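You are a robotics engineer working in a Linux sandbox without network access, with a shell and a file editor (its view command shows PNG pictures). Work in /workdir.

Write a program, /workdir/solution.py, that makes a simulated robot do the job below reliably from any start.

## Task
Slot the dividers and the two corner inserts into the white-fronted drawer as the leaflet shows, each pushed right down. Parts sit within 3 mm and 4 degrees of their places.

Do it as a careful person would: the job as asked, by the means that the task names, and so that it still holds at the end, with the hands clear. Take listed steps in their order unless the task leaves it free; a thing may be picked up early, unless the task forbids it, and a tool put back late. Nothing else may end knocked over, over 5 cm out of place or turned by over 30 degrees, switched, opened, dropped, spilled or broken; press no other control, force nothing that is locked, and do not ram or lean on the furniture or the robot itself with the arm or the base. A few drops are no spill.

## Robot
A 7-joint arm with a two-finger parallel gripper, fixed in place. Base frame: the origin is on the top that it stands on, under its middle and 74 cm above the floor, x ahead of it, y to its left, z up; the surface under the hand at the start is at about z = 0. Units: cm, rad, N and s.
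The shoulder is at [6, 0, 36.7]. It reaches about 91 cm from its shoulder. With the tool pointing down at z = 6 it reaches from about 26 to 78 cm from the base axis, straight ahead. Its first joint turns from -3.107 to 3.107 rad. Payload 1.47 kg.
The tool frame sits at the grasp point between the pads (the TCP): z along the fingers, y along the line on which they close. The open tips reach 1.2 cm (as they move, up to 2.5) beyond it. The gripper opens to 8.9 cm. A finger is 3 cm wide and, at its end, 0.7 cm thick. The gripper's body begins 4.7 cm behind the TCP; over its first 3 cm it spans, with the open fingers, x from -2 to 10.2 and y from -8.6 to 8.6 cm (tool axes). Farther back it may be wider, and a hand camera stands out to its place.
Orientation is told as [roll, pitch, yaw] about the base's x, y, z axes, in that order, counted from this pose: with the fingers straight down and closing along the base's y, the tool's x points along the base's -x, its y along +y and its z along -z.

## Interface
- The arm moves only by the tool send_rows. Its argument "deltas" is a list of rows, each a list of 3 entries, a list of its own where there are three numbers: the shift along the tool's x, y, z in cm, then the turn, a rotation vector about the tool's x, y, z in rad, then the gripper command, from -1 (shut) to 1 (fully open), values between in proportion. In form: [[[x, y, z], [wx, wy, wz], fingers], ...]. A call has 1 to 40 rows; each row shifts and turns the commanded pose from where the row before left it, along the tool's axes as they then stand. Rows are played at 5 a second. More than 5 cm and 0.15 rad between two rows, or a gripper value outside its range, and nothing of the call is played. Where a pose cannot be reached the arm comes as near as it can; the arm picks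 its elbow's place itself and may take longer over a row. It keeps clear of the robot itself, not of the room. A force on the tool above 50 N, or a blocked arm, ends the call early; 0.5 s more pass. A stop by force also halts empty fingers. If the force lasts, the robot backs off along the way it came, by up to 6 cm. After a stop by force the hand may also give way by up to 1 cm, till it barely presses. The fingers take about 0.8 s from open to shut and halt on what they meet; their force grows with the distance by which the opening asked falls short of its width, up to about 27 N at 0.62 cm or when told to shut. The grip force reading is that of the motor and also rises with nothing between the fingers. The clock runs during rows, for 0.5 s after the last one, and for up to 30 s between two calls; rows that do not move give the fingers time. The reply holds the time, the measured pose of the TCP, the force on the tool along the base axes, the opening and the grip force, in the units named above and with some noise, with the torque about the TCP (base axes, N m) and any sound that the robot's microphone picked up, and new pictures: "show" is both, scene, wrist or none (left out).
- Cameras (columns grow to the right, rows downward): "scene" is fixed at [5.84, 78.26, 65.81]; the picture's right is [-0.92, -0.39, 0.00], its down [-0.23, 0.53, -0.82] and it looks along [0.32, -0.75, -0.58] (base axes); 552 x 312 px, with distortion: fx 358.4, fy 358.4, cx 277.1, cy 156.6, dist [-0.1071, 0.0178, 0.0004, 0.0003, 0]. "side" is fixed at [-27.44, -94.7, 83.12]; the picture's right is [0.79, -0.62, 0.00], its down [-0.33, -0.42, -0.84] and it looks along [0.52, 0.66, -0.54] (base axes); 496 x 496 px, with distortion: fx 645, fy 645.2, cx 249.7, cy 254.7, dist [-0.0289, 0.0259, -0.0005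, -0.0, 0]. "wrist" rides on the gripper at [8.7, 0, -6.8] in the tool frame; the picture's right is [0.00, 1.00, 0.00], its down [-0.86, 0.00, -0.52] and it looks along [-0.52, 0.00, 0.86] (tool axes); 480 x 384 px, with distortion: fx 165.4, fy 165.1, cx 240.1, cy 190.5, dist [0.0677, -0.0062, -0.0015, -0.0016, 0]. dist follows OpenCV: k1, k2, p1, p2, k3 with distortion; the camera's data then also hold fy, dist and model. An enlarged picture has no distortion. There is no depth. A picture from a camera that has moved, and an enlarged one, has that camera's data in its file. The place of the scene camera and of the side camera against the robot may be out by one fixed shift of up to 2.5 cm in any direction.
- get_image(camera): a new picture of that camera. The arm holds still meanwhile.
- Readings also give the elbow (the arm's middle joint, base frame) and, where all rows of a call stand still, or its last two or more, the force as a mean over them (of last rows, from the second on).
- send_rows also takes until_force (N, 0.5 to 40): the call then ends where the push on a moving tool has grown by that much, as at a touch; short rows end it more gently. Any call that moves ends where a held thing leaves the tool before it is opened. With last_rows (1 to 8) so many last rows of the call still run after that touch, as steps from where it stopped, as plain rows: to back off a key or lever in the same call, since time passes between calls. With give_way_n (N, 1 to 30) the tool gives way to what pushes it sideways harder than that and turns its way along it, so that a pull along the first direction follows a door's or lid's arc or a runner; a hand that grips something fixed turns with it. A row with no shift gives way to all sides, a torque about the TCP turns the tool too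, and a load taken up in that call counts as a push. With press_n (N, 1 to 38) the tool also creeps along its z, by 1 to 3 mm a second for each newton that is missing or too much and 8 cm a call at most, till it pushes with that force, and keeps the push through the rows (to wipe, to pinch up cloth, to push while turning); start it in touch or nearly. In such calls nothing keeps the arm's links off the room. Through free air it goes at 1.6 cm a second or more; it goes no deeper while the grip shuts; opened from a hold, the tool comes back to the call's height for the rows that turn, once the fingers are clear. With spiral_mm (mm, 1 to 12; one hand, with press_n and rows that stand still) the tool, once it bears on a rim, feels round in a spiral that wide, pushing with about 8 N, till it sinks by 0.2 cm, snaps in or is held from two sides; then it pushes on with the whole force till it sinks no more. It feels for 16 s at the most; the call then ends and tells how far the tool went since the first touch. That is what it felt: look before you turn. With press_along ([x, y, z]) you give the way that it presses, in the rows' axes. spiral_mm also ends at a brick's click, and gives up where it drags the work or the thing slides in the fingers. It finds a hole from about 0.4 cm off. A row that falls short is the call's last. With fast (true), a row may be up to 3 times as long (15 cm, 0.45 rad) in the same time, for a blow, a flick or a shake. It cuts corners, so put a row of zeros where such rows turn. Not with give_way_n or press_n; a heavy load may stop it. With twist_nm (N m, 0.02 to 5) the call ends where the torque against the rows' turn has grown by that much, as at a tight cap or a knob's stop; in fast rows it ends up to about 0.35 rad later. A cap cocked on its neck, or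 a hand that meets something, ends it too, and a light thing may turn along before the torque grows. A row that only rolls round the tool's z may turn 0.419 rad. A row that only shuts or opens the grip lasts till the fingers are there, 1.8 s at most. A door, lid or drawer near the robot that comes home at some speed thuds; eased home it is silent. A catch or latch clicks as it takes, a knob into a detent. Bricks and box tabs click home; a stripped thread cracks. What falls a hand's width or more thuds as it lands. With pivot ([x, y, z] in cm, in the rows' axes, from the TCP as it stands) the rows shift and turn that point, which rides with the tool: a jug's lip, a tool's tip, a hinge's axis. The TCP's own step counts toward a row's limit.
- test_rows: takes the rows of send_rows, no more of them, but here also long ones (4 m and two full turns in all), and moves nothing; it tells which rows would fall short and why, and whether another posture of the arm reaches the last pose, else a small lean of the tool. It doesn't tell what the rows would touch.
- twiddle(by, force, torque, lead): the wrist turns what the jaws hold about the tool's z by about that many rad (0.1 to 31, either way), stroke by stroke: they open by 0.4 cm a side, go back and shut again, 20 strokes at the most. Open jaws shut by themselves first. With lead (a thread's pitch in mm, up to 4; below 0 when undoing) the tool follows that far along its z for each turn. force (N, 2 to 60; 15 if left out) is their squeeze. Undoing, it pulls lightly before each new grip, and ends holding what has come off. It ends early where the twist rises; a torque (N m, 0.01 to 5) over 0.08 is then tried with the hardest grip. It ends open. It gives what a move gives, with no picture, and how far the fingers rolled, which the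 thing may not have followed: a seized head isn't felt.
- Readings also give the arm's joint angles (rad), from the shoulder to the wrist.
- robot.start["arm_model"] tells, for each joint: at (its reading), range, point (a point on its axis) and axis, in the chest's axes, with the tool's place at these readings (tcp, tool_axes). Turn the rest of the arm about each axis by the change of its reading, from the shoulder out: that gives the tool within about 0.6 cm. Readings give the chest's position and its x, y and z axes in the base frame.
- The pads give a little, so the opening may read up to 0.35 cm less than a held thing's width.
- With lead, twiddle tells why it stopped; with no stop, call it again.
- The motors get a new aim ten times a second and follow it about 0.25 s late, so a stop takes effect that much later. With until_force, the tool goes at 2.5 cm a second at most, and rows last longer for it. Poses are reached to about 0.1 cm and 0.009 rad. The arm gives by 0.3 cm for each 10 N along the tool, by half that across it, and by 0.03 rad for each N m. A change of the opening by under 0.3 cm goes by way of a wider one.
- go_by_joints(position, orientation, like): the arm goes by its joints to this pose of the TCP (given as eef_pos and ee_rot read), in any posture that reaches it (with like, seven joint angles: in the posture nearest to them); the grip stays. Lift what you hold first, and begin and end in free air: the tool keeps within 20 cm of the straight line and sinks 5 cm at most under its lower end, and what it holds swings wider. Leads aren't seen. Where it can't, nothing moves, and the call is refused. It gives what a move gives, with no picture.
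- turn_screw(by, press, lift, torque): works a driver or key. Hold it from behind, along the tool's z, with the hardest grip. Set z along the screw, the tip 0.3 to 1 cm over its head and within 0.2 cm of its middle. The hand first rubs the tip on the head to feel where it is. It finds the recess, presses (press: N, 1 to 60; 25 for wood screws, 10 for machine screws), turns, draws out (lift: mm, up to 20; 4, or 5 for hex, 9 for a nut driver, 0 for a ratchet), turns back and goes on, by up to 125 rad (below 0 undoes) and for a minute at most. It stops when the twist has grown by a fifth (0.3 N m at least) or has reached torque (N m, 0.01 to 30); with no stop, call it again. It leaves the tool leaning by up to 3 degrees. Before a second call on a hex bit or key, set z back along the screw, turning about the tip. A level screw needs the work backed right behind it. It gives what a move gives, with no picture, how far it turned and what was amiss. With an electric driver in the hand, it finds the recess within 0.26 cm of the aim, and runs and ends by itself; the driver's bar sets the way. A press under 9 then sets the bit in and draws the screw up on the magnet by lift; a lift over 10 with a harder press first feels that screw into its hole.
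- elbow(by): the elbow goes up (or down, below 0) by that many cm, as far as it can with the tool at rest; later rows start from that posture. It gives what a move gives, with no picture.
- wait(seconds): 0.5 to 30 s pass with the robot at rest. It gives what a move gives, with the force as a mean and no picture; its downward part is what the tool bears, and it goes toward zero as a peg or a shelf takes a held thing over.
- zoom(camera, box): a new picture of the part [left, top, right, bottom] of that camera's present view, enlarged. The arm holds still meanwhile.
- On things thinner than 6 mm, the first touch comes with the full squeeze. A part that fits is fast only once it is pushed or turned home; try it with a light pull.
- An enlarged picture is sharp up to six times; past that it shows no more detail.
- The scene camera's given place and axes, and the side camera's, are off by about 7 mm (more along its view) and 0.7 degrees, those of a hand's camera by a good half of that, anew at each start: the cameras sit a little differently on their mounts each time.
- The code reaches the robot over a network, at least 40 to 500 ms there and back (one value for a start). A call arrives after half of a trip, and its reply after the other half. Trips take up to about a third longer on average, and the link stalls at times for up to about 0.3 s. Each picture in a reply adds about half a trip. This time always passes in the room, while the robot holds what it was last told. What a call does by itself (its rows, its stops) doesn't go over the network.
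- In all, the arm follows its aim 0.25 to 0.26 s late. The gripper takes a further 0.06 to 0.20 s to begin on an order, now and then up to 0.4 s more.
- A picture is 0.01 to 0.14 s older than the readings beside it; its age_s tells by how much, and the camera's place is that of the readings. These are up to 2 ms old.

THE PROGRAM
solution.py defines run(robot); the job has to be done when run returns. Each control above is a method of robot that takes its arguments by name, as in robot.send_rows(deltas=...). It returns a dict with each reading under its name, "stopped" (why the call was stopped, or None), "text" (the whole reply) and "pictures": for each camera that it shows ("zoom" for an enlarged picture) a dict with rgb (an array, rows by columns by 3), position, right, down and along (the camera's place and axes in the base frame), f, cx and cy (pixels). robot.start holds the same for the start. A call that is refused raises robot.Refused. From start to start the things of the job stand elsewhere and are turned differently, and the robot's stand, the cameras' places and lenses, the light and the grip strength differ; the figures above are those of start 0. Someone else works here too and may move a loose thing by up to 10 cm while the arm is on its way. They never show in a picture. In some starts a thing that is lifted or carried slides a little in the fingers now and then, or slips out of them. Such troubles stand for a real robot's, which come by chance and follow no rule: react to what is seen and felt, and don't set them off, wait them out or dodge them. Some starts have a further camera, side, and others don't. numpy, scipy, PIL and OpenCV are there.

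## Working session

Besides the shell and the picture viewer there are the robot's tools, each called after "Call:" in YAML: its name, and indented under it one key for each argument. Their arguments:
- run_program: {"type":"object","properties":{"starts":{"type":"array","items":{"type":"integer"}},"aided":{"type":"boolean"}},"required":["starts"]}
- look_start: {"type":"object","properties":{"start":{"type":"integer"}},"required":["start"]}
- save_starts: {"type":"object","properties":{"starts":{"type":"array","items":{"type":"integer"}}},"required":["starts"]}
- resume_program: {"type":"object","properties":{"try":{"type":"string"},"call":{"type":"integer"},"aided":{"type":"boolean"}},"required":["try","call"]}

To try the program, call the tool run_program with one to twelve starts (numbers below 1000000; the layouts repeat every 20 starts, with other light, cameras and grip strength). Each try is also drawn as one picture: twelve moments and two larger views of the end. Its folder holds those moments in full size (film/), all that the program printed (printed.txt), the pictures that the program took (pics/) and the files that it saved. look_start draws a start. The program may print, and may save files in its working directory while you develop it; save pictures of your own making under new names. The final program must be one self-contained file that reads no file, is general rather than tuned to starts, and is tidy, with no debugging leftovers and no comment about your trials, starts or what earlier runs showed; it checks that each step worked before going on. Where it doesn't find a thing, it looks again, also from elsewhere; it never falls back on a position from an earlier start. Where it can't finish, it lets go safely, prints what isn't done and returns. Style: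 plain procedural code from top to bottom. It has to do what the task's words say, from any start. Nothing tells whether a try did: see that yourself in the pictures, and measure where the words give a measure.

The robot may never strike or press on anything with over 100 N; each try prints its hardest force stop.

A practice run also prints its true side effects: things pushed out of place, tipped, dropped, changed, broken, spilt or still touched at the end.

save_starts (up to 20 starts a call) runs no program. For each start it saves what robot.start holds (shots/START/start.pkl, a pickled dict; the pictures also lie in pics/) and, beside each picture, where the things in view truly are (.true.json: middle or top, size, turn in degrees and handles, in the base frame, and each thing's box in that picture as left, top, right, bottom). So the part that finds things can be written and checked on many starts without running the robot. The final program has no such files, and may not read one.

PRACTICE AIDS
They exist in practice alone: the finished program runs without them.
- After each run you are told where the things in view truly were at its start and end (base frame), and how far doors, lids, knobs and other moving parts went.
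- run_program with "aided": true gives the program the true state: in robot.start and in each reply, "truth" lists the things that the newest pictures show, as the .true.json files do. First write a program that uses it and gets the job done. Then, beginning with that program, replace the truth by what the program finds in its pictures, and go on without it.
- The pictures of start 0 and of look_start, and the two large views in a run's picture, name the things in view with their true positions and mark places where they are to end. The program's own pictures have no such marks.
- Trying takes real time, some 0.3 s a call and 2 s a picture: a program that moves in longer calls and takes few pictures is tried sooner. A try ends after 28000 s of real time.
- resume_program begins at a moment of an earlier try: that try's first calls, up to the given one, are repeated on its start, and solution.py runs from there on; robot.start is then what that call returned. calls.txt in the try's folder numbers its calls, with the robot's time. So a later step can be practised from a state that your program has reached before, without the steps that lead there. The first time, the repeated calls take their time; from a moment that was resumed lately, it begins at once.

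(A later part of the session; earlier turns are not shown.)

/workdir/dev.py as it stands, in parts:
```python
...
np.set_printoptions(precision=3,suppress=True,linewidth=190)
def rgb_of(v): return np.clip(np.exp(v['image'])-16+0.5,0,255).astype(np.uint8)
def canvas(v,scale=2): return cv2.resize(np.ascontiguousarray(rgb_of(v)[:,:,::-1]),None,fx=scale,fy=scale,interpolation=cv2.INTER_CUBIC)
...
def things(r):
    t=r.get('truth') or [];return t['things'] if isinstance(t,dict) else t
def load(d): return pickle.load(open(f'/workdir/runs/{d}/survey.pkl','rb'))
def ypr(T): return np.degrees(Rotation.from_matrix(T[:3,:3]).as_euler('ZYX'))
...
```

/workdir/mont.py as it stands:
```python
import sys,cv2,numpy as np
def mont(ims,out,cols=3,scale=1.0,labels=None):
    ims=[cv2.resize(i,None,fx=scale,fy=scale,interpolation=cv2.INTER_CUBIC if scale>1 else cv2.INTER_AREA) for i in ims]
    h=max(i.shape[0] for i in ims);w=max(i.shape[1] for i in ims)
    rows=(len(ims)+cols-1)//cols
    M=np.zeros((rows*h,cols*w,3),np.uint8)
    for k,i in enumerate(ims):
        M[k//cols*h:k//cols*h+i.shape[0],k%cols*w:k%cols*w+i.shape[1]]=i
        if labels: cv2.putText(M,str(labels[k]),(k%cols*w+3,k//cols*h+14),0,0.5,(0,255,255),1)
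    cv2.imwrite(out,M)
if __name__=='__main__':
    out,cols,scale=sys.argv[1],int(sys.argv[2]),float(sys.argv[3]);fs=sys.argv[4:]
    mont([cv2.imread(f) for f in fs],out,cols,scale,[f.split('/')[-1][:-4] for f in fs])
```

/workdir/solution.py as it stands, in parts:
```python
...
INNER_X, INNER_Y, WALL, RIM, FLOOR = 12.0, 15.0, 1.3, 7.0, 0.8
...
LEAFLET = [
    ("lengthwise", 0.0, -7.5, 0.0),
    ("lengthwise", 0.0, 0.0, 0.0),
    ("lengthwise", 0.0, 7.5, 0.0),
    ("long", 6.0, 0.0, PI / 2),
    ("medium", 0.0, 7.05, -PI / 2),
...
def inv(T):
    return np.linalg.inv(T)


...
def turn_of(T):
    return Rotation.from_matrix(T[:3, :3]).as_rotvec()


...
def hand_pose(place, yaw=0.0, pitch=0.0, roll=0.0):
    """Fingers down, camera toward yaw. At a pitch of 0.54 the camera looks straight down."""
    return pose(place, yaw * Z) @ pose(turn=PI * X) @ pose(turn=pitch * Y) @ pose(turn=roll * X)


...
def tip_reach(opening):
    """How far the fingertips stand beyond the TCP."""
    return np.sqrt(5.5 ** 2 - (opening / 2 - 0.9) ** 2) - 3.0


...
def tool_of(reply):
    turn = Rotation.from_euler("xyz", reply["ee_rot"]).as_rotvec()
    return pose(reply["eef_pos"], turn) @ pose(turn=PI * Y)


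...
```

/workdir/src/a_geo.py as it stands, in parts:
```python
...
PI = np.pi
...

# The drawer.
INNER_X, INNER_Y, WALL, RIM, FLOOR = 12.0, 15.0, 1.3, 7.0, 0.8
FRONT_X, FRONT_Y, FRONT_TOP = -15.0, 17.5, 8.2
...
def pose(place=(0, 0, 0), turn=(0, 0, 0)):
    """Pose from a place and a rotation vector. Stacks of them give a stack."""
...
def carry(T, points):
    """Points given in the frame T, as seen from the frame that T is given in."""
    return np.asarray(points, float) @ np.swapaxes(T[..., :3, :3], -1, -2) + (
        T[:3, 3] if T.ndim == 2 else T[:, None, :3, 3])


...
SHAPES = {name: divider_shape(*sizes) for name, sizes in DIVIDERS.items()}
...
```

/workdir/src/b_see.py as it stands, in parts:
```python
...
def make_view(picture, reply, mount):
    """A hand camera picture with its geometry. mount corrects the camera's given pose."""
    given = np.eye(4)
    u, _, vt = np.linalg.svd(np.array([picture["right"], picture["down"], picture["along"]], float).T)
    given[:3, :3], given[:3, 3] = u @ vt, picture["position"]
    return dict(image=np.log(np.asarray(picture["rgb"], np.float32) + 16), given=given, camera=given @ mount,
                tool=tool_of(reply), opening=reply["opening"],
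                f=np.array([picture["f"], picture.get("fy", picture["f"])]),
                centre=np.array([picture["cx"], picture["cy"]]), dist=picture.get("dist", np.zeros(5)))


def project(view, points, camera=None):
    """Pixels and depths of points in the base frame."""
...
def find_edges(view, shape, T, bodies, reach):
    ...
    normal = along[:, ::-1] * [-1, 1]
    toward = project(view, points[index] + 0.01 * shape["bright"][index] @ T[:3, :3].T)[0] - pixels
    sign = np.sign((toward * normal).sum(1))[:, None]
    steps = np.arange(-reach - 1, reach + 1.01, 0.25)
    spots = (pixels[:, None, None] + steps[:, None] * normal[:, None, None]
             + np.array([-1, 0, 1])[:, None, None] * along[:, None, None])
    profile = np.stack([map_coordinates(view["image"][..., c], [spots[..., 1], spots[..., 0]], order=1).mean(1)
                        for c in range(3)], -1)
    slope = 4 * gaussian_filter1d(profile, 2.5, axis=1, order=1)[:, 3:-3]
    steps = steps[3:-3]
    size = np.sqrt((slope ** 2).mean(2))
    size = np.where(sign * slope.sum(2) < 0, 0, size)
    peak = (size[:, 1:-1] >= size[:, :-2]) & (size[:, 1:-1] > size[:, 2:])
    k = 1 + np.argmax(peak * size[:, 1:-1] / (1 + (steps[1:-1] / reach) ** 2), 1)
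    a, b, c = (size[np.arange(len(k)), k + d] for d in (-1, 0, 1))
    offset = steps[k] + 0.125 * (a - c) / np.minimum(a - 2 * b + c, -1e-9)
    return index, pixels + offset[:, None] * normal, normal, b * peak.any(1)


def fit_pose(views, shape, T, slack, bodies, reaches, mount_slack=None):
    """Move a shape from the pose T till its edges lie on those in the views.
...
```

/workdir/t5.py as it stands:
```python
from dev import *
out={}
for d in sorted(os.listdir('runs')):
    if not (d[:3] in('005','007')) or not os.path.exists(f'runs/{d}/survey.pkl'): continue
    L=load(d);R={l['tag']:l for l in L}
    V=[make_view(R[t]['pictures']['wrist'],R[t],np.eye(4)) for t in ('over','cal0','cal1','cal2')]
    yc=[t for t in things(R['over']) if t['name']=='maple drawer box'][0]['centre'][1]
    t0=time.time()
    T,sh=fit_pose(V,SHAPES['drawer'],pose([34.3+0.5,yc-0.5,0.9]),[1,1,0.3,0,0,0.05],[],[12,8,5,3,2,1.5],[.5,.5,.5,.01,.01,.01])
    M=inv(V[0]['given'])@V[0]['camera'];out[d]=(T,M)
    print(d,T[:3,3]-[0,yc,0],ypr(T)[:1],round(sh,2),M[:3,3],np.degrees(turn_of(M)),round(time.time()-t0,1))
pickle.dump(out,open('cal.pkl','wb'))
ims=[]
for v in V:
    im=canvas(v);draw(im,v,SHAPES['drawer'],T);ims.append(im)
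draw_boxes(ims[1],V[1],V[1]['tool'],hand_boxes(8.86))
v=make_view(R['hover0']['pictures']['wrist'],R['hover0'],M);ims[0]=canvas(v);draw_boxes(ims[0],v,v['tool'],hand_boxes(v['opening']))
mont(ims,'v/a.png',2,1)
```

View /workdir/v/a.png

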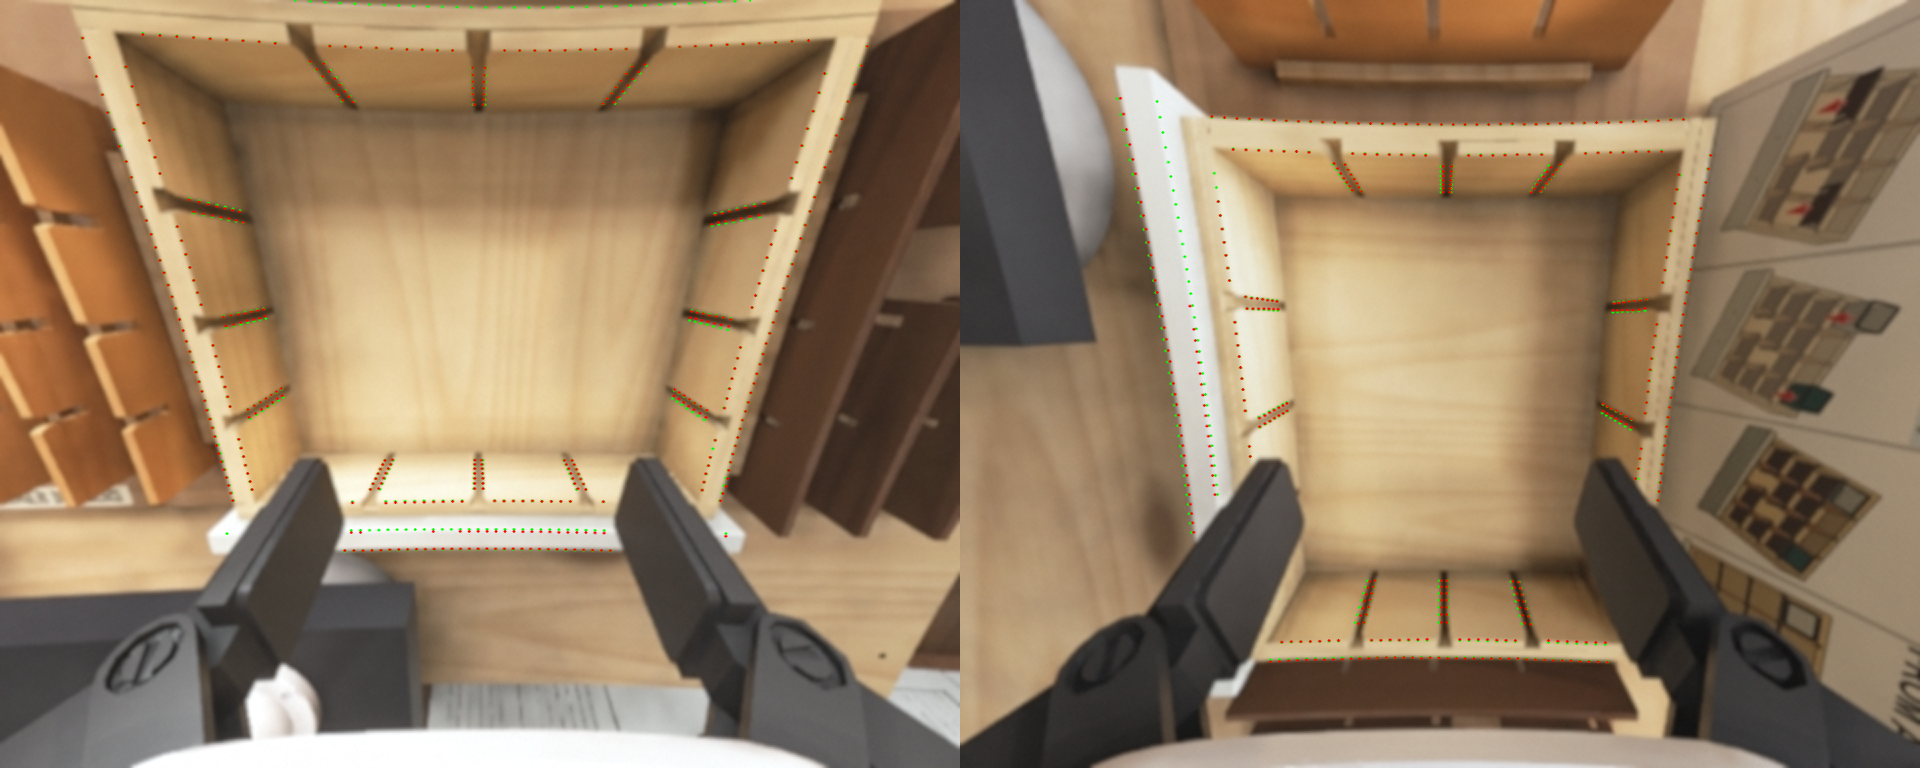

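```bash
cd /workdir && python - <<'E'
s=open('src/b_see.py').read()
s=s.replace('image=np.log(np.asarray(picture["rgb"], np.float32) + 16)','image=np.asarray(picture["rgb"], np.float32)')
s=s.replace('''axis=1, order=1)[:, 3:-3]
''','''axis=1, order=1)[:, 3:-3]
    slope /= 20 + profile.mean((1, 2), keepdims=True)
''')
open('src/b_see.py','w').write(s)
s=open('dev.py').read()
s=s.replace("np.clip(np.exp(v['image'])-16+0.5,0,255)","v['image']")
open('dev.py','w').write(s)
E
python t5.py; sed -i "s/('over','cal0','cal1','cal2')/('over','cal0','cal1','cal2','hover0','leaf') if t in R/" t5.py; python t5.py
```

```text
005_start0 [34.336  0.008  0.896] [0.043] 0.96 [-0.603  0.067 -0.344] [ 0.161  0.204 -0.269] 1.4
007_start10 [34.283 -0.026  1.108] [-0.162] 0.8 [0.14  0.025 0.455] [ 0.563 -0.136  0.237] 1.0
007_start11 [34.347 -0.006  1.048] [-0.092] 0.95 [-0.554  0.351  0.361] [ 0.54  -0.427 -0.197] 1.4
007_start12 [34.35   0.006  0.946] [-0.095] 0.89 [ 0.332 -0.104 -0.064] [ 0.56   0.244 -0.427] 1.5
007_start13 [34.32  -0.02   1.003] [-0.168] 0.89 [0.279 0.047 0.005] [ 0.363 -0.259  0.307] 1.2
007_start14 [34.305  0.06   0.982] [-0.141] 0.94 [0.571 0.512 0.406] [ 0.104 -0.155  0.545] 1.0
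007_start15 [34.342 -0.056  0.986] [-0.013] 0.97 [ 0.325  0.101 -0.587] [ 0.096 -0.045  0.162] 1.1
007_start16 [34.32   0.014  0.967] [-0.1] 0.95 [ 0.076  0.043 -0.359] [-0.112 -0.045  0.155] 1.3
007_start17 [34.373 -0.008  0.861] [-0.284] 0.85 [-0.106 -0.265 -0.085] [ 0.317 -0.014 -0.02 ] 1.2
007_start7 [34.343  0.023  0.96 ] [-0.077] 0.96 [-0.061  0.004 -0.839] [ 0.185 -0.041  0.347] 1.3
005_start0 [34.337  0.002  0.902] [0.009] 0.95 [-0.653  0.059 -0.35 ] [ 0.141  0.29  -0.2  ] 1.4
007_start10 [34.285 -0.015  1.064] [0.048] 0.79 [0.074 0.008 0.505] [ 0.571 -0.007  0.082] 1.7
007_start11 [34.348  0.007  0.955] [-0.012] 0.95 [-0.579  0.299  0.449] [ 0.501 -0.386 -0.264] 1.6
007_start12 [34.345 -0.004  0.999] [0.036] 0.89 [ 0.273 -0.11  -0.107] [ 0.513  0.362 -0.53 ] 1.8
007_start13 [34.325 -0.011  0.977] [0.126] 0.89 [0.193 0.033 0.034] [ 0.355 -0.084  0.07 ] 1.9
007_start14 [34.306  0.055  1.009] [0.036] 0.92 [0.502 0.504 0.384] [ 0.071 -0.012  0.425] 1.9
007_start15 [34.344 -0.045  0.878] [0.055] 0.96 [ 0.278  0.035 -0.478] [0.059 0.025 0.122] 1.9
007_start16 [34.323  0.011  0.988] [0.053] 0.95 [ 0.02   0.034 -0.374] [-0.143  0.065  0.026] 1.7
007_start17 [34.36  -0.03   1.031] [0.044] 0.85 [-0.155 -0.223 -0.234] [ 0.268  0.141 -0.309] 1.7
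007_start7 [34.343  0.027  0.917] [0.053] 0.95 [-0.119 -0.046 -0.79 ] [0.122 0.061 0.242] 1.4
```

```bash
cd /workdir && cat > src/c_find.py <<'E'


# ---------------------------------------------------------------- searching

def edge_maps(view):
    """How much of an edge there is near each pixel, for eight directions of its normal."""
    if "edges" not in view:
        image = cv2.GaussianBlur(view["image"], (0, 0), 0.7)
        image = image / 8, 20 + image.mean(2, keepdims=True)
        gx, gy = (cv2.Sobel(image[0], cv2.CV_32F, 1 - k, k) / image[1] for k in (0, 1))
        size = np.array([np.sqrt(((np.cos(a) * gx + np.sin(a) * gy) ** 2).mean(2)) for a in np.arange(8) * PI / 8],
                        np.float32)
        size = np.maximum(size - 1.3 * np.roll(size, 4, 0), 0)
        view["edges"] = np.array([cv2.GaussianBlur(s * s / (s * s + 0.02 ** 2), (0, 0), 1.0) for s in size])
    return view["edges"]


def pixel_index(view, pixels, depth):
    """Rows and columns of the pixels, and whether they are in the picture."""
    height, width = view["image"].shape[:2]
    columns, rows = np.rint(np.clip(pixels[..., 0], -1, width)), np.rint(np.clip(pixels[..., 1], -1, height))
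    inside = (columns >= 0) & (columns < width) & (rows >= 0) & (rows < height) & (depth > 1)
    return (rows * inside).astype(int), (columns * inside).astype(int), inside


def edge_evidence(view, points, ahead):
    """Edge strength at points, for edges that run toward the points ahead."""
    pixels, depth = project(view, points)
    along = project(view, ahead)[0] - pixels
    direction = np.rint(np.arctan2(along[..., 0], -along[..., 1]) * 8 / PI).astype(int) % 8
    rows, columns, inside = pixel_index(view, pixels, depth)
    return edge_maps(view)[direction, rows, columns] * inside


def climb(score, poses, slack, counts, rng):
    """Improve poses by random steps that shrink, keeping fewer of them each round."""
    values = score(poses)
    for n, count in enumerate(counts):
        best = np.argsort(-values)[:count]
        poses, values = poses[best], values[best]
        copies = max(4, 800 // len(poses))
        steps = rng.normal(size=(len(poses) * copies, 6)) * slack * 0.8 ** n
        steps *= rng.random(steps.shape) < 0.6
        tries = np.repeat(poses, copies, 0) @ pose(steps[:, :3], steps[:, 3:])
        results = score(tries).reshape(-1, copies)
        better = results.max(1) > values
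        winners = np.arange(len(poses)) * copies + results.argmax(1)
        poses[better], values[better] = tries[winners[better]], results.max(1)[better]
    return poses[np.argsort(-values)]


def search_drawer(view, rng):
    """The best pose for the drawer in one picture from above, and the share of its edges found."""
    shape = SHAPES["drawer"]
    points = shape["points"][::7]
    ahead = points + 0.1 * shape["along"][::7]

    def score(poses):
        return np.concatenate([edge_evidence(view, carry(some, points), carry(some, ahead)).mean(1)
                               for some in np.array_split(poses, 1 + len(poses) // 4000)])

    x, y = view["tool"][:2, 3]
    x, y, yaw = (grid.ravel() for grid in np.meshgrid(x + np.arange(-12, 12, 0.7), y + np.arange(-30, 30, 0.7),
                                                      np.arange(-0.6, 0.61, 0.05)))
    poses = pose(np.stack([x, y, np.full_like(x, BOARD_TOP)], 1), np.outer(yaw, Z))
    best = climb(score, poses, [0.4, 0.4, 0.4, 0, 0, 0.02], [300, 200, 100, 50, 20, 10], rng)[0]
    return fit_pose([view], shape, best, [1, 1, 1, 0.02, 0.02, 0.05], [], [4, 3, 2])
E
python - <<'E'
s=open('/workdir/src/a_geo.py').read()
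s=s.replace("# The drawer.\n","# The drawer, and about how high the top of its board is.\nBOARD_TOP = 0.9\n")
open('/workdir/src/a_geo.py','w').write(s)
E
cat > t10.py <<'E'
from dev import *
rng=np.random.default_rng(0)
for d in sorted(os.listdir('runs')):
    if not (d[:3] in('005','006','007')) or not os.path.exists(f'runs/{d}/survey.pkl'): continue
    L=load(d);R={l['tag']:l for l in L}
    v=make_view(R['over']['pictures']['wrist'],R['over'],np.eye(4))
    yc=[t for t in things(R['over']) if t['name']=='maple drawer box'][0]['centre'][1]
    t0=time.time();T,sh=search_drawer(v,rng);print(d,T[:3,3]-[0,yc,0],ypr(T),round(sh,2),round(time.time()-t0,1))
E
python t10.py
```

```text
005_start0 [34.23  -0.445  0.571] [-0.253  0.066  0.087] 0.95 2.9
006_start1 [33.893 -0.387  0.607] [ 0.103 -0.254 -0.127] 0.89 3.2
006_start2 [34.481 -0.062  0.885] [-0.268  0.077 -0.308] 0.95 2.8
006_start3 [34.774  0.298  0.606] [-0.385 -0.632  0.342] 0.81 3.2
006_start4 [34.504  0.788  1.758] [ 0.016 -0.586  0.678] 0.96 3.1
006_start5 [34.333  0.367  0.855] [ 0.147 -0.683  0.525] 0.79 3.1
006_start6 [34.624 -0.573  1.411] [-0.111 -0.231 -0.376] 0.91 3.2
007_start10 [34.132  0.206  1.762] [ 0.382  0.262 -0.359] 0.7 2.8
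007_start11 [34.403 -0.857  1.425] [-0.202  0.371 -0.663] 0.93 3.1
007_start12 [33.867  0.531  1.011] [-0.567  0.227  0.027] 0.9 3.0
007_start13 [34.193  0.12   1.11 ] [ 0.2    0.127 -0.206] 0.82 3.5
007_start14 [34.931  0.557  1.277] [ 0.425 -0.138 -0.024] 0.92 3.1
007_start15 [34.264  0.262  0.435] [ 0.115  0.03  -0.022] 0.93 3.0
007_start16 [34.401  0.089  0.589] [ 0.058 -0.331 -0.134] 0.95 3.0
007_start17 [33.892 -0.086  0.921] [-0.245 -0.093 -0.043] 0.78 3.1
007_start7 [34.083 -0.042  0.153] [ 0.305 -0.021 -0.103] 0.95 3.2
```

```bash
cd /workdir && df -h . | tail -1 && cat > src/d_arm.py <<'E'


# ---------------------------------------------------------------- the arm

def path_through(start, goals, step):
    """Poses in straight lines from start through the goals, a row apart."""
    path = [start]
    for goal in goals:
        start = path[-1]
        turn, shift = turn_of(inv(start) @ goal), goal[:3, 3] - start[:3, 3]
        n = int(np.ceil(max(np.linalg.norm(shift) / step, np.linalg.norm(turn) / 0.12, 0.5)))
        path += [pose(shift * k / n) @ start @ pose(turn=turn * k / n) for k in range(1, n + 1)]
    return path


def rows_along(path, grip):
    steps = [inv(a) @ b for a, b in zip(path, path[1:])]
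    return [[step[:3, 3].tolist(), turn_of(step).tolist(), grip] for step in steps]


def move(job, goals, step=3.5, rest=2, **options):
    """Move the tool through the goals. Tells whether it got to the last without a stop.

    job["aim"] follows the robot's commanded pose, from which the next rows count.
    """
    path = path_through(job["aim"], goals, step)
    path += path[-1:] * rest
    for first in range(0, len(path) - 1, 40):
        piece = path[first:first + 41]
        reply = job["reply"] = job["robot"].send_rows(deltas=rows_along(piece, job["grip"]), **options)
        tool = tool_of(reply)
        if reply["stopped"]:
            passed = np.array(path_through(piece[0], piece[1:], 0.05))
            job["aim"] = passed[np.argmin(np.linalg.norm(passed[:, :3, 3] - tool[:3, 3], axis=1))]
            if "until_force" not in options or reply["opening"] < 0.2 and job["grip"] == -1 and job["held"]:
                job["aim"] = tool
            return False
        job["aim"] = piece[-1]
    miss = tool[:3, 3] - job["aim"][:3, 3]
    if np.linalg.norm(miss) > 1.0:
        job["aim"] = tool
        return False
    return True


def set_grip(job, opening):
    """Open the fingers to a width, or with 0 shut them. Gives the width that they come to."""
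    job["grip"] = float(np.clip(opening / 4.43 - 1, -1, 1))
    move(job, [job["aim"]], rest=3)
    return job["reply"]["opening"]


def raised(T, height):
    return pose(height * Z) @ T


def feel(job, goal, force, step=0.4):
    """Move to the goal, but stop at a touch. Tells whether the way was free."""
    return move(job, [goal], step, rest=1, until_force=force)


def creep(job, goal, force):
    """Come slowly to the goal through free air, and take out what the readings show to be amiss."""
    for _ in range(3):
        if not feel(job, goal, force, 0.3):
            return False
        miss = inv(goal) @ tool_of(job["reply"])
        shift, turn = miss[:3, 3] * 0.4, turn_of(miss) * (np.abs(turn_of(miss)) > 0.0055)
        job["aim"] = goal @ pose(shift, turn)
        if np.linalg.norm(miss[:2, 3]) < 0.12 and not turn.any():
            break
    return True


def look(job, goals):
    """Move through the goals and take a picture with the hand's camera."""
    move(job, goals, rest=3)
    return make_view(job["robot"].get_image(camera="wrist")["pictures"]["wrist"], job["reply"], job["mount"])
E
cat > devlog.py <<'E'

# ---- development only
import pickle as _pk, traceback as _tb
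LOG=[];_F=[]
def note(*a):
    if not _F: _F.append(open('log.txt','w'))
    np.set_printoptions(precision=2,suppress=True,linewidth=200)
    print(*a,file=_F[0],flush=True);LOG.append(dict(call='note',text=' '.join(str(x) for x in a)))
class Spy:
    def __init__(s,robot): s.r=robot;s.start=robot.start;s.Refused=robot.Refused;s.last=robot.start;s.truth=robot.start.get('truth')
    def __getattr__(s,name):
        def call(**kw):
            r=getattr(s.r,name)(**kw)
            if 'eef_pos' in r: s.last=r
            if r.get('truth'): s.truth=r['truth']
            q={k:v for k,v in r.items() if k not in('pictures','text')};q['call']=name;q['args']={k:v for k,v in kw.items() if k!='deltas'}
            if r.get('pictures'):
                q={**{k:v for k,v in s.last.items() if k not in('pictures','text','truth')},**q}
                q['pictures']={k:dict(p,rgb=cv2.imencode('.png',p['rgb'])[1]) for k,p in r['pictures'].items()}
            LOG.append(q)
            if name=='send_rows' and (r['stopped'] or 'heard' in r['text']):
                note('   ',r['time'],'stop',r['eef_pos'],'F',r['force'],'T',r['wrist_torque'],'op',r['opening'],'uf',kw.get('until_force'),(r['stopped'] or '')[:50],[l for l in r['text'].split('\n') if 'heard' in l])
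            return r
        return call
_run=run
def run(robot):
    try: _run(Spy(robot))
    except Exception: note(_tb.format_exc());print('CRASH')
    finally: _pk.dump(LOG,open('log.pkl','wb'))
E
cat > drv1.py <<'E'

KIND={'lengthwise divider':'lengthwise','long cross divider':'long','medium cross divider':'medium','short cross divider':'short'}
def tparts(job):
    t=job['robot'].truth;t=t['things'] if isinstance(t,dict) else t;out=[]
    for x in t:
        if x['name'] in KIND: out.append((KIND[x['name']],pose(x['centre'],np.radians(x['yaw'])*Z),x))
        if x['name']=='corner insert': out.append(('white' if x['centre'][1]>job['drawer'][1,3] else 'teal',pose(x['centre'],np.radians(x['yaw'])*Z),x))
    return out
def tnear(job,kind,p):
    c=[a for a in tparts(job) if a[0]==kind]
    return min(c,key=lambda a:np.linalg.norm(a[1][:3,3]-p)) if c else None
def tstr(job,kind,p):
    a=tnear(job,kind,p)
    return None if a is None else (a[2]['centre'],a[2]['yaw'],a[2]['tilt'])
def solids(job,skip=None):
    return [(job['drawer'],SHAPES['drawer']['boxes'])]+[(p['pose'],SHAPES[p['kind']]['boxes']) for p in job['parts'] if p is not skip and p['pose'] is not None]
def survey(job):
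    robot=job['robot']
    job['reply']=robot.go_by_joints(position=[36,0,32],orientation=[0,0.3,PI],like=[0,-0.6,0,2.8,0,0.9,0])
    job['aim']=tool_of(job['reply'])
    views=[look(job,[hand_pose([36,0,32],0,0.3)])]
    D,sh=search_drawer(views[0],job['rng'])
    D=pose([D[0,3],D[1,3],BOARD_TOP],turn_of(D)*Z)
    for x,y,z,yaw,pitch,roll in [(-2,-40,19,0,.3,0),(2,-26,18,0,.7,0),(-2,-10,17,0,.25,-.4),(0,0,18,-PI/2,.6,0),(0,0,18,PI/2,.2,0),(-2,10,17,0,.25,.4),(2,26,18,0,.7,0),(-2,40,19,0,.3,0)]:
        views.append(look(job,[D@hand_pose([x,y,z],yaw,pitch,roll)]))
    D,sh=fit_pose(views,SHAPES['drawer'],D,[1,1,.3,0,0,.05],[],[12,8,5,3,2,1.5],[.5,.5,.5,.01,.01,.01])
    job['drawer']=D;job['mount']=inv(views[0]['given'])@views[0]['camera']
    note('drawer',D[:3,3],np.degrees(turn_of(D)),round(sh,2),job['mount'][:3,3],np.degrees(turn_of(job['mount'])))
    return views
def recover_views(job,y):
    D=job['drawer'];set_grip(job,8.9)
    for x,dy,z,yaw,pitch in [(-2,-12,18,0,.3),(3,0,18,0,.7),(-3,0,18,0,.1),(-2,12,18,0,.3)]:
        look(job,[raised(job['aim'],max(0,18-job['aim'][2,3])),D@hand_pose([x,np.clip(y+dy,-42,42),z],yaw,pitch)])
def run(robot):
    job=dict(robot=robot,grip=1.0,mount=np.eye(4),rng=np.random.default_rng(0),parts=[],held=None)
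    survey(job);D=job['drawer']
    for kind,T,x in tparts(job): job['parts'].append(dict(kind=kind,pose=T,done=False))
    OFF=dict(lengthwise=0,long=2.3,medium=1.9,short=-.5,teal=0,white=0)
    for n,(kind,x,y,yaw) in enumerate(LEAFLET):
        c=[p for p in job['parts'] if p['kind']==kind and not p['done']]
        if not c: note('no part',kind);continue
        part=min(c,key=lambda p:abs(p['pose'][1,3]-D[1,3]));part['done']=True;shape=SHAPES[kind];cup=kind in('teal','white')
        half=shape['half']
        if cup and part['pose'][0,0]<0: part['pose']=part['pose']@pose(turn=PI*Z)
        G=hand_pose([OFF[kind],0,half[2]-(0.3 if cup else 0.7)])
        job['grip']=1.0 if cup else 1.8/4.43-1
        v=look(job,[raised(job['aim'],max(0,16-job['aim'][2,3])),raised(part['pose']@G,9.5)])
        T,sh=fit_pose([v],shape,part['pose'],[.5,.5,.02,0,0.0,.05],solids(job,part),[4,3,2])
        note(n,kind,job['reply']['time'],'hover',(T-part['pose'])[:3,3],np.degrees(turn_of(inv(part['pose'])@T)),round(sh,2),tstr(job,kind,T[:3,3]))
        part['pose']=T
        if cup: set_grip(job,7.2)
        move(job,[raised(T@G,4.5)],2,rest=0)
        if not feel(job,T@G,5,0.5): note('BLOCKED');move(job,[raised(T@G,9)]);continue
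        tool=tool_of(job['reply']);w=set_grip(job,0);job['held']=part
        H=inv(tool)@T;H=pose(H[:3,3]*[1,0,1])@pose(turn=PI*X)
        def target(): return job['drawer']@pose([x,y,FLOOR+half[2]],yaw*Z)
        goal=target()@inv(H);mouth=RIM-FLOOR
        lift=goal[2,3]+mouth+2.2-job['aim'][2,3]
        way=[raised(job['aim'],lift)]
        if yaw and not cup: way.append(pose([max(goal[0,3],33),(goal[1,3]+way[0][1,3])/2,way[0][2,3]])@pose(turn=turn_of(goal)))
        part['pose']=None
        ok=move(job,[raised(job['aim'],1.5)],1.5,rest=0) and move(job,way+[raised(goal,mouth+2.2)],3.0,rest=0)
        if not ok or job['reply']['opening']<0.3:
            job['held']=None;note('LOST',w,job['reply']['opening']);recover_views(job,job['aim'][1,3]-D[1,3]);note('   lies',[(a[2]['centre'],a[2]['yaw'],a[2]['tilt']) for a in tparts(job) if a[0]==kind]);continue
        for attempt in range(5):
            v=look(job,[raised(goal,mouth+2.2)]) if attempt in(0,3) else None
            if v:
                D2,sh=fit_pose([v],SHAPES['drawer'],job['drawer'],[.5,.5,0,0,0,.03],solids(job)[1:]+[(v['tool']@H,shape['boxes'])],[5,3,2,1.5])
                a=tnear(job,kind,v['tool'][:3,3])
                note('  above: drawer moved',(D2-job['drawer'])[:2,3],np.degrees(turn_of(D2))[2].round(2),round(sh,2),'in hand err',None if a is None else (carry(inv(v['tool']),a[1][:3,3])-H[:3,3],a[2]['tilt']))
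                for p in job['parts']:
                    if p.get('in'): p['pose']=D2@inv(job['drawer'])@p['pose']
                job['drawer']=D2;goal=target()@inv(H)
            ok=creep(job,raised(goal,mouth+0.4),2);e=inv(goal)@tool_of(job['reply'])
            ok=ok and feel(job,raised(goal,mouth-1.2),2,0.2);e2=inv(goal)@tool_of(job['reply'])
            note('  entry',ok,e[:3,3],turn_of(e)*1000//1,e2[:3,3]+[0,0,mouth])
            if ok or -e2[2,3]<mouth-0.7: break
            move(job,[raised(goal,mouth+0.8)],1)
        for f in (4,8):
            ok=feel(job,raised(goal,-0.6 if not cup else 2.9),f,0.4);h=tool_of(job['reply'])[2,3]-goal[2,3]
            note('  down',f,ok,round(h,2))
            if ok or h<0.2: break
        job['held']=None
        set_grip(job,6.2 if cup else 1.8)
        top=target()@hand_pose([OFF[kind] if kind!='lengthwise' else 0,0,half[2]])
        w=4.0 if cup else 0
        move(job,[raised(job['aim'],4.5+(-1.5 if cup else 0))],2.5,rest=0);set_grip(job,w)
        feel(job,raised(top,tip_reach(w)-0.6),8,0.4);h=tool_of(job['reply'])[2,3]-top[2,3]-tip_reach(w)
        part['pose']=target();part['in']=True
        move(job,[raised(job['aim'],6)],2.5,rest=0)
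        if n in(2,3,5,7) or h>0.2:
            job['grip']=1.0;look(job,[job['drawer']@hand_pose([0,0,18],0,.4)])
        note('  pushed',round(h,2),tstr(job,kind,part['pose'][:3,3]),part['pose'][:3,3])
    job['grip']=1.0
    for y in(-8,8): look(job,[job['drawer']@hand_pose([0,y,18],0,.4)])
E
cat src/*.py drv1.py devlog.py > solution.py && python -c "import solution"
```

```text
/dev/vda        252G  2.1G   80G   3% /
```

Call:
run_program:
  starts: [0,5,9,10,14,15,17,18]
  aided: true

```text
start 0: the program ran to its end; ended at 144 s after 82 calls; force stops 0; side effects: none; picture: runs/011_start0/film.png
truly, at the start (base frame, cm): lengthwise divider middle [33.5, 24.8, 3.7], turned 0.0 degrees; lengthwise divider middle [33.5, 30.0, 3.7], turned 0.0 degrees; lengthwise divider middle [33.5, 35.2, 3.7], turned 0.0 degrees; long cross divider middle [33.5, -20.8, 3.7], turned 0.0 degrees; medium cross divider middle [26.7, -26.0, 3.7], turned 0.0 degrees; medium cross divider middle [26.7, -31.2, 3.7], turned 0.0 degrees; short cross divider middle [44.0, -26.0, 3.7], turned 0.0 degrees; short cross divider middle [44.0, -31.2, 3.7], turned 0.0 degrees; corner insert middle [44.9, 40.7, 4.0], turned -102.0 degrees; corner insert middle [42.2, -37.8, 4.0], turned 118.0 degrees; maple drawer box middle [33.4, 2.0, 5.0], turned -90.0 degrees; drawer leaflet middle [61.8, 2.0, 13.3], turned -90.0 degrees; drawer job board middle [33.5, 2.0, 1.0], turned -90.0 degrees
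truly, at the end (base frame, cm): lengthwise divider middle [33.5, 24.8, 3.7], turned 0.0 degrees; lengthwise divider middle [33.5, 30.0, 3.7], turned 0.0 degrees; lengthwise divider middle [33.5, 35.2, 3.7], turned 0.0 degrees; long cross divider middle [33.5, -20.8, 3.7], turned 0.0 degrees; medium cross divider middle [26.7, -26.0, 3.7], turned 0.0 degrees; medium cross divider middle [26.7, -31.2, 3.7], turned 0.0 degrees; short cross divider middle [44.0, -26.0, 3.7], turned 0.0 degrees; short cross divider middle [44.0, -31.2, 3.7], turned 0.0 degrees; corner insert middle [44.9, 40.7, 4.0], turned -102.0 degrees; corner insert middle [42.2, -37.8, 4.0], turned 118.0 degrees; maple drawer box middle [33.4, 2.0, 5.0], turned -90.0 degrees; drawer job board middle [33.5, 2.0, 1.0], turned -90.0 degrees; drawer leaflet middle [61.8, 2.0, 13.3], turned -90.0 degrees

start 5: the program ran to its end; ended at 450 s after 215 calls; force stops 0; side effects: none; picture: runs/011_start5/film.png
truly, at the start (base frame, cm): lengthwise divider middle [33.5, 4.8, 3.7], turned 0.0 degrees; lengthwise divider middle [33.5, 10.0, 3.7], turned 0.0 degrees; lengthwise divider middle [33.5, 15.2, 3.7], turned 0.0 degrees; long cross divider middle [33.5, -40.8, 3.7], turned 0.0 degrees; medium cross divider middle [26.7, -46.0, 3.7], turned 0.0 degrees; medium cross divider middle [26.7, -51.2, 3.7], turned 0.0 degrees; short cross divider middle [44.0, -46.0, 3.7], turned 0.0 degrees; short cross divider middle [44.0, -51.2, 3.7], turned 0.0 degrees; corner insert middle [40.6, 21.3, 4.0], turned 71.0 degrees; corner insert middle [39.6, -60.2, 4.0], turned -42.0 degrees; drawer leaflet middle [62.2, -17.9, 13.3], turned -91.0 degrees; maple drawer box middle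 [33.5, -18.0, 5.0], turned -90.0 degrees; drawer job board middle [33.5, -18.0, 1.0], turned -90.0 degrees
truly, at the end (base frame, cm): lengthwise divider middle [34.4, -25.5, 4.5], turned 0.0 degrees; lengthwise divider middle [34.4, -18.0, 4.5], turned 0.0 degrees; lengthwise divider middle [34.4, -10.5, 4.5], turned 0.0 degrees; long cross divider middle [40.4, -18.0, 4.5], turned 90.0 degrees; medium cross divider middle [34.4, -11.0, 4.5], turned -90.0 degrees; medium cross divider middle [28.4, -25.1, 4.5], turned 90.0 degrees; short cross divider middle [28.4, -7.2, 4.5], turned -89.0 degrees; short cross divider middle [34.4, -28.8, 4.5], turned 89.0 degrees; corner insert middle [43.5, -6.8, 4.8], turned -90.0 degrees; corner insert middle [43.6, -29.5, 4.8], turned 90.0 degrees; maple drawer box middle [33.5, -18.0, 5.0], turned -90.0 degrees; drawer job board middle [33.5, -18.0, 1.0], turned -90.0 degrees; drawer leaflet middle [62.2, -17.9, 13.3], turned -91.0 degrees

start 9: the program ran to its end; ended at 266 s after 158 calls; force stops 0; side effects: none; picture: runs/011_start9/film.png
truly, at the start (base frame, cm): lengthwise divider middle [33.5, 24.8, 3.7], turned 0.0 degrees; lengthwise divider middle [33.5, 30.0, 3.7], turned 0.0 degrees; lengthwise divider middle [33.5, 35.2, 3.7], turned 0.0 degrees; long cross divider middle [33.5, -20.8, 3.7], turned 0.0 degrees; medium cross divider middle [26.7, -26.0, 3.7], turned 0.0 degrees; medium cross divider middle [26.7, -31.2, 3.7], turned 0.0 degrees; short cross divider middle [44.0, -26.0, 3.7], turned 0.0 degrees; short cross divider middle [44.0, -31.2, 3.7], turned 0.0 degrees; corner insert middle [45.4, 41.5, 4.0], turned 154.0 degrees; corner insert middle [35.6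, -36.9, 4.0], turned -151.0 degrees; maple drawer box middle [33.4, 2.0, 5.0], turned -90.0 degrees; drawer job board middle [33.5, 2.0, 1.0], turned -90.0 degrees; drawer leaflet middle [62.1, 2.5, 13.3], turned -90.0 degrees
truly, at the end (base frame, cm): lengthwise divider middle [33.5, 24.8, 3.7], turned 0.0 degrees; lengthwise divider middle [33.5, 30.0, 3.7], turned 0.0 degrees; lengthwise divider middle [33.5, 35.2, 3.7], turned 0.0 degrees; long cross divider middle [40.3, 1.9, 4.5], turned 90.0 degrees; medium cross divider middle [30.6, -20.1, 2.2], turned -14.0 degrees; medium cross divider middle [28.4, -5.0, 4.5], turned 90.0 degrees; short cross divider middle [56.3, -22.7, 0.3], turned 169.0 degrees; short cross divider middle [34.4, -8.8, 4.5], turned 90.0 degrees; corner insert middle [45.4, 41.5, 4.0], turned 154.0 degrees; corner insert middle [43.6, -8.9, 4.8], turned -90.0 degrees; maple drawer box middle [33.5, 2.0, 5.0], turned -90.0 degrees; drawer leaflet middle [62.1, 2.5, 13.3], turned -90.0 degrees; drawer job board middle [33.5, 2.0, 1.0], turned -90.0 degrees

start 10: the program ran to its end; ended at 403 s after 215 calls; force stops 0; side effects: none; picture: runs/011_start10/film.png
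truly, at the start (base frame, cm): lengthwise divider middle [33.5, 4.8, 3.7], turned 0.0 degrees; lengthwise divider middle [33.5, 10.0, 3.7], turned 0.0 degrees; lengthwise divider middle [33.5, 15.2, 3.7], turned 0.0 degrees; long cross divider middle [33.5, -40.8, 3.7], turned 0.0 degrees; medium cross divider middle [26.7, -46.0, 3.7], turned 0.0 degrees; medium cross divider middle [26.7, -51.2, 3.7], turned 0.0 degrees; short cross divider middle [44.0, -46.0, 3.7], turned 0.0 degrees; short cross divider middle [44.0, -51.2, 3.7], turned 0.0 degrees; corner insert middle [35.2, 21.9, 4.0], turned 26.0 degrees; corner insert middle [36.2, -59.2, 4.0], turned -171.0 degrees; drawer leaflet middle [61.8, -18.0, 13.3], turned -90.0 degrees; maple drawer box middle [33.5, -18.0, 5.0], turned -90.0 degrees; drawer job board middle [33.5, -18.0, 1.0], turned -90.0 degrees
truly, at the end (base frame, cm): lengthwise divider middle [34.3, -25.5, 4.5], turned 0.0 degrees; lengthwise divider middle [34.3, -18.0, 4.5], turned 0.0 degrees; lengthwise divider middle [34.3, -10.5, 4.5], turned 0.0 degrees; long cross divider middle [40.3, -18.0, 4.5], turned 90.0 degrees; medium cross divider middle [34.3, -11.0, 4.5], turned -90.0 degrees; medium cross divider middle [28.3, -25.0, 4.5], turned 90.0 degrees; short cross divider middle [28.3, -7.2, 4.5], turned -90.0 degrees; short cross divider middle [34.3, -28.8, 4.5], turned 90.0 degrees; corner insert middle [43.5, -6.8, 4.8], turned -90.0 degrees; corner insert middle [43.5, -29.3, 4.8], turned -90.0 degrees; maple drawer box middle [33.5, -18.0, 5.0], turned -90.0 degrees; drawer job board middle [33.5, -18.0, 1.0], turned -90.0 degrees; drawer leaflet middle [61.8, -18.0, 13.3], turned -90.0 degrees

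start 14: the program ran to its end; ended at 227 s after 130 calls; force stops 0; side effects: none; picture: runs/011_start14/film.png
truly, at the start (base frame, cm): lengthwise divider middle [33.5, 14.8, 3.7], turned 0.0 degrees; lengthwise divider middle [33.5, 20.0, 3.7], turned 0.0 degrees; lengthwise divider middle [33.5, 25.2, 3.7], turned 0.0 degrees; long cross divider middle [33.5, -30.8, 3.7], turned 0.0 degrees; medium cross divider middle [26.7, -36.0, 3.7], turned 0.0 degrees; medium cross divider middle [26.7, -41.2, 3.7], turned 0.0 degrees; short cross divider middle [44.0, -36.0, 3.7], turned 0.0 degrees; short cross divider middle [44.0, -41.2, 3.7], turned 0.0 degrees; corner insert middle [41.7, 30.9, 4.0], turned 85.0 degrees; corner insert middle [40.8, -50.0, 4.0], turned 12.0 degrees; drawer leaflet middle [61.8, -8.0, 13.3], turned -90.0 degrees; maple drawer box middle [33.5, -8.0, 5.0], turned -90.0 degrees; drawer job board middle [33.5, -8.0, 1.0], turned -90.0 degrees
truly, at the end (base frame, cm): lengthwise divider middle [34.3, -15.4, 4.5], turned 0.0 degrees; lengthwise divider middle [34.3, -8.0, 4.5], turned 0.0 degrees; lengthwise divider middle [34.3, -0.5, 4.5], turned 0.0 degrees; long cross divider middle [33.8, -26.6, 3.4], turned 2.0 degrees; medium cross divider middle [26.7, -36.0, 3.7], turned 0.0 degrees; medium cross divider middle [26.7, -41.2, 3.7], turned 0.0 degrees; short cross divider middle [44.0, -36.0, 3.7], turned 0.0 degrees; short cross divider middle [44.0, -41.2, 3.7], turned 0.0 degrees; corner insert middle [41.7, 30.9, 4.0], turned 85.0 degrees; corner insert middle [40.8, -50.0, 4.0], turned 12.0 degrees; maple drawer box middle [33.5, -8.0, 5.0], turned -90.0 degrees; drawer job board middle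 [33.5, -8.0, 1.0], turned -90.0 degrees; drawer leaflet middle [61.8, -8.0, 13.3], turned -90.0 degrees

start 15: the program ran to its end; ended at 461 s after 219 calls; force stops 1, the hardest at 65 N; side effects: none; picture: runs/011_start15/film.png
truly, at the start (base frame, cm): lengthwise divider middle [33.5, 14.8, 3.7], turned 0.0 degrees; lengthwise divider middle [33.5, 20.0, 3.7], turned 0.0 degrees; lengthwise divider middle [33.5, 25.2, 3.7], turned 0.0 degrees; long cross divider middle [33.5, -30.8, 3.7], turned 0.0 degrees; medium cross divider middle [26.7, -36.0, 3.7], turned 0.0 degrees; medium cross divider middle [26.7, -41.2, 3.7], turned 0.0 degrees; short cross divider middle [44.0, -36.0, 3.7], turned 0.0 degrees; short cross divider middle [44.0, -41.2, 3.7], turned 0.0 degrees; corner insert middle [37.0, 31.5, 4.0], turned 47.0 degrees; corner insert middle [38.5, -48.2, 4.0], turned 0.0 degrees; drawer leaflet middle [61.8, -8.0, 13.3], turned -90.0 degrees; maple drawer box middle [33.5, -8.0, 5.0], turned -90.0 degrees; drawer job board middle [33.5, -8.0, 1.0], turned -90.0 degrees
truly, at the end (base frame, cm): lengthwise divider middle [34.3, -15.5, 4.5], turned 0.0 degrees; lengthwise divider middle [34.3, -8.0, 4.5], turned 0.0 degrees; lengthwise divider middle [34.3, -0.5, 4.5], turned 0.0 degrees; long cross divider middle [40.3, -8.0, 4.5], turned 90.0 degrees; medium cross divider middle [34.4, -1.0, 4.5], turned -90.0 degrees; medium cross divider middle [28.3, -15.1, 4.5], turned 90.0 degrees; short cross divider middle [28.3, 2.8, 4.5], turned -90.0 degrees; short cross divider middle [34.4, -18.8, 4.5], turned 90.0 degrees; corner insert middle [43.5, 3.3, 4.8], turned -90.0 degrees; corner insert middle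 [43.6, -19.3, 4.8], turned 90.0 degrees; maple drawer box middle [33.5, -8.0, 5.0], turned -90.0 degrees; drawer job board middle [33.5, -8.0, 1.0], turned -90.0 degrees; drawer leaflet middle [61.8, -8.0, 13.3], turned -90.0 degrees

start 17: the program ran to its end; ended at 492 s after 234 calls; force stops 0; side effects: none; picture: runs/011_start17/film.png
truly, at the start (base frame, cm): lengthwise divider middle [33.5, 9.8, 3.7], turned 0.0 degrees; lengthwise divider middle [33.5, 15.0, 3.7], turned 0.0 degrees; lengthwise divider middle [33.5, 20.2, 3.7], turned 0.0 degrees; long cross divider middle [33.5, -35.8, 3.7], turned 0.0 degrees; medium cross divider middle [26.7, -41.0, 3.7], turned 0.0 degrees; medium cross divider middle [26.7, -46.2, 3.7], turned 0.0 degrees; short cross divider middle [44.0, -41.0, 3.7], turned 0.0 degrees; short cross divider middle [44.0, -46.2, 3.7], turned 0.0 degrees; corner insert middle [38.5, 27.2, 4.0], turned 0.0 degrees; corner insert middle [38.5, -53.2, 4.0], turned 0.0 degrees; maple drawer box middle [33.5, -13.0, 5.0], turned -90.0 degrees; drawer job board middle [33.5, -13.0, 1.0], turned -90.0 degrees
truly, at the end (base frame, cm): lengthwise divider middle [34.4, -20.5, 4.5], turned 0.0 degrees; lengthwise divider middle [34.4, -13.0, 4.5], turned 0.0 degrees; lengthwise divider middle [33.5, 20.2, 3.7], turned 0.0 degrees; long cross divider middle [42.2, -20.3, 7.8], turned 91.0 degrees; medium cross divider middle [34.4, -6.0, 4.5], turned -90.0 degrees; medium cross divider middle [28.4, -20.0, 4.5], turned 90.0 degrees; short cross divider middle [28.4, -2.2, 4.5], turned -90.0 degrees; short cross divider middle [34.4, -23.8, 4.5], turned 90.0 degrees; corner insert middle [39.7, 24.3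, 4.5], turned -6.0 degrees; corner insert middle [43.2, -22.7, 11.4], turned 86.0 degrees; maple drawer box middle [33.5, -13.0, 5.0], turned -90.0 degrees; drawer job board middle [33.5, -13.0, 1.0], turned -90.0 degrees; drawer leaflet middle [61.8, -13.0, 13.3], turned -90.0 degrees

start 18: the program ran to its end; ended at 239 s after 126 calls; force stops 0; side effects: none; picture: runs/011_start18/film.png
truly, at the start (base frame, cm): lengthwise divider middle [33.5, 14.8, 3.7], turned 0.0 degrees; lengthwise divider middle [33.5, 20.0, 3.7], turned 0.0 degrees; lengthwise divider middle [33.5, 25.2, 3.7], turned 0.0 degrees; long cross divider middle [33.5, -30.8, 3.7], turned 0.0 degrees; medium cross divider middle [26.7, -36.0, 3.7], turned 0.0 degrees; medium cross divider middle [26.7, -41.2, 3.7], turned 0.0 degrees; short cross divider middle [44.0, -36.0, 3.7], turned 0.0 degrees; short cross divider middle [44.0, -41.2, 3.7], turned 0.0 degrees; corner insert middle [38.5, 32.2, 4.0], turned 0.0 degrees; corner insert middle [38.5, -48.2, 4.0], turned 0.0 degrees; drawer leaflet middle [61.8, -8.0, 13.3], turned -90.0 degrees; maple drawer box middle [33.5, -8.0, 5.0], turned -90.0 degrees; drawer job board middle [33.5, -8.0, 1.0], turned -90.0 degrees
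truly, at the end (base frame, cm): lengthwise divider middle [34.3, -15.5, 4.5], turned 0.0 degrees; lengthwise divider middle [34.1, -8.0, 4.5], turned 0.0 degrees; lengthwise divider middle [34.3, -0.5, 4.5], turned 0.0 degrees; long cross divider middle [33.7, -27.1, 3.5], turned 2.0 degrees; medium cross divider middle [26.7, -36.0, 3.7], turned 0.0 degrees; medium cross divider middle [26.7, -41.2, 3.7], turned 0.0 degrees; short cross divider middle [44.0, -36.0, 3.7], turned 0.0 degrees; short cross divider middle [44.0, -41.2, 3.7], turned 0.0 degrees; corner insert middle [38.5, 32.2, 4.0], turned 0.0 degrees; corner insert middle [38.5, -48.2, 4.0], turned 0.0 degrees; maple drawer box middle [33.5, -8.0, 5.0], turned -90.0 degrees; drawer job board middle [33.5, -8.0, 1.0], turned -90.0 degrees; drawer leaflet middle [61.8, -8.0, 13.3], turned -90.0 degrees
```

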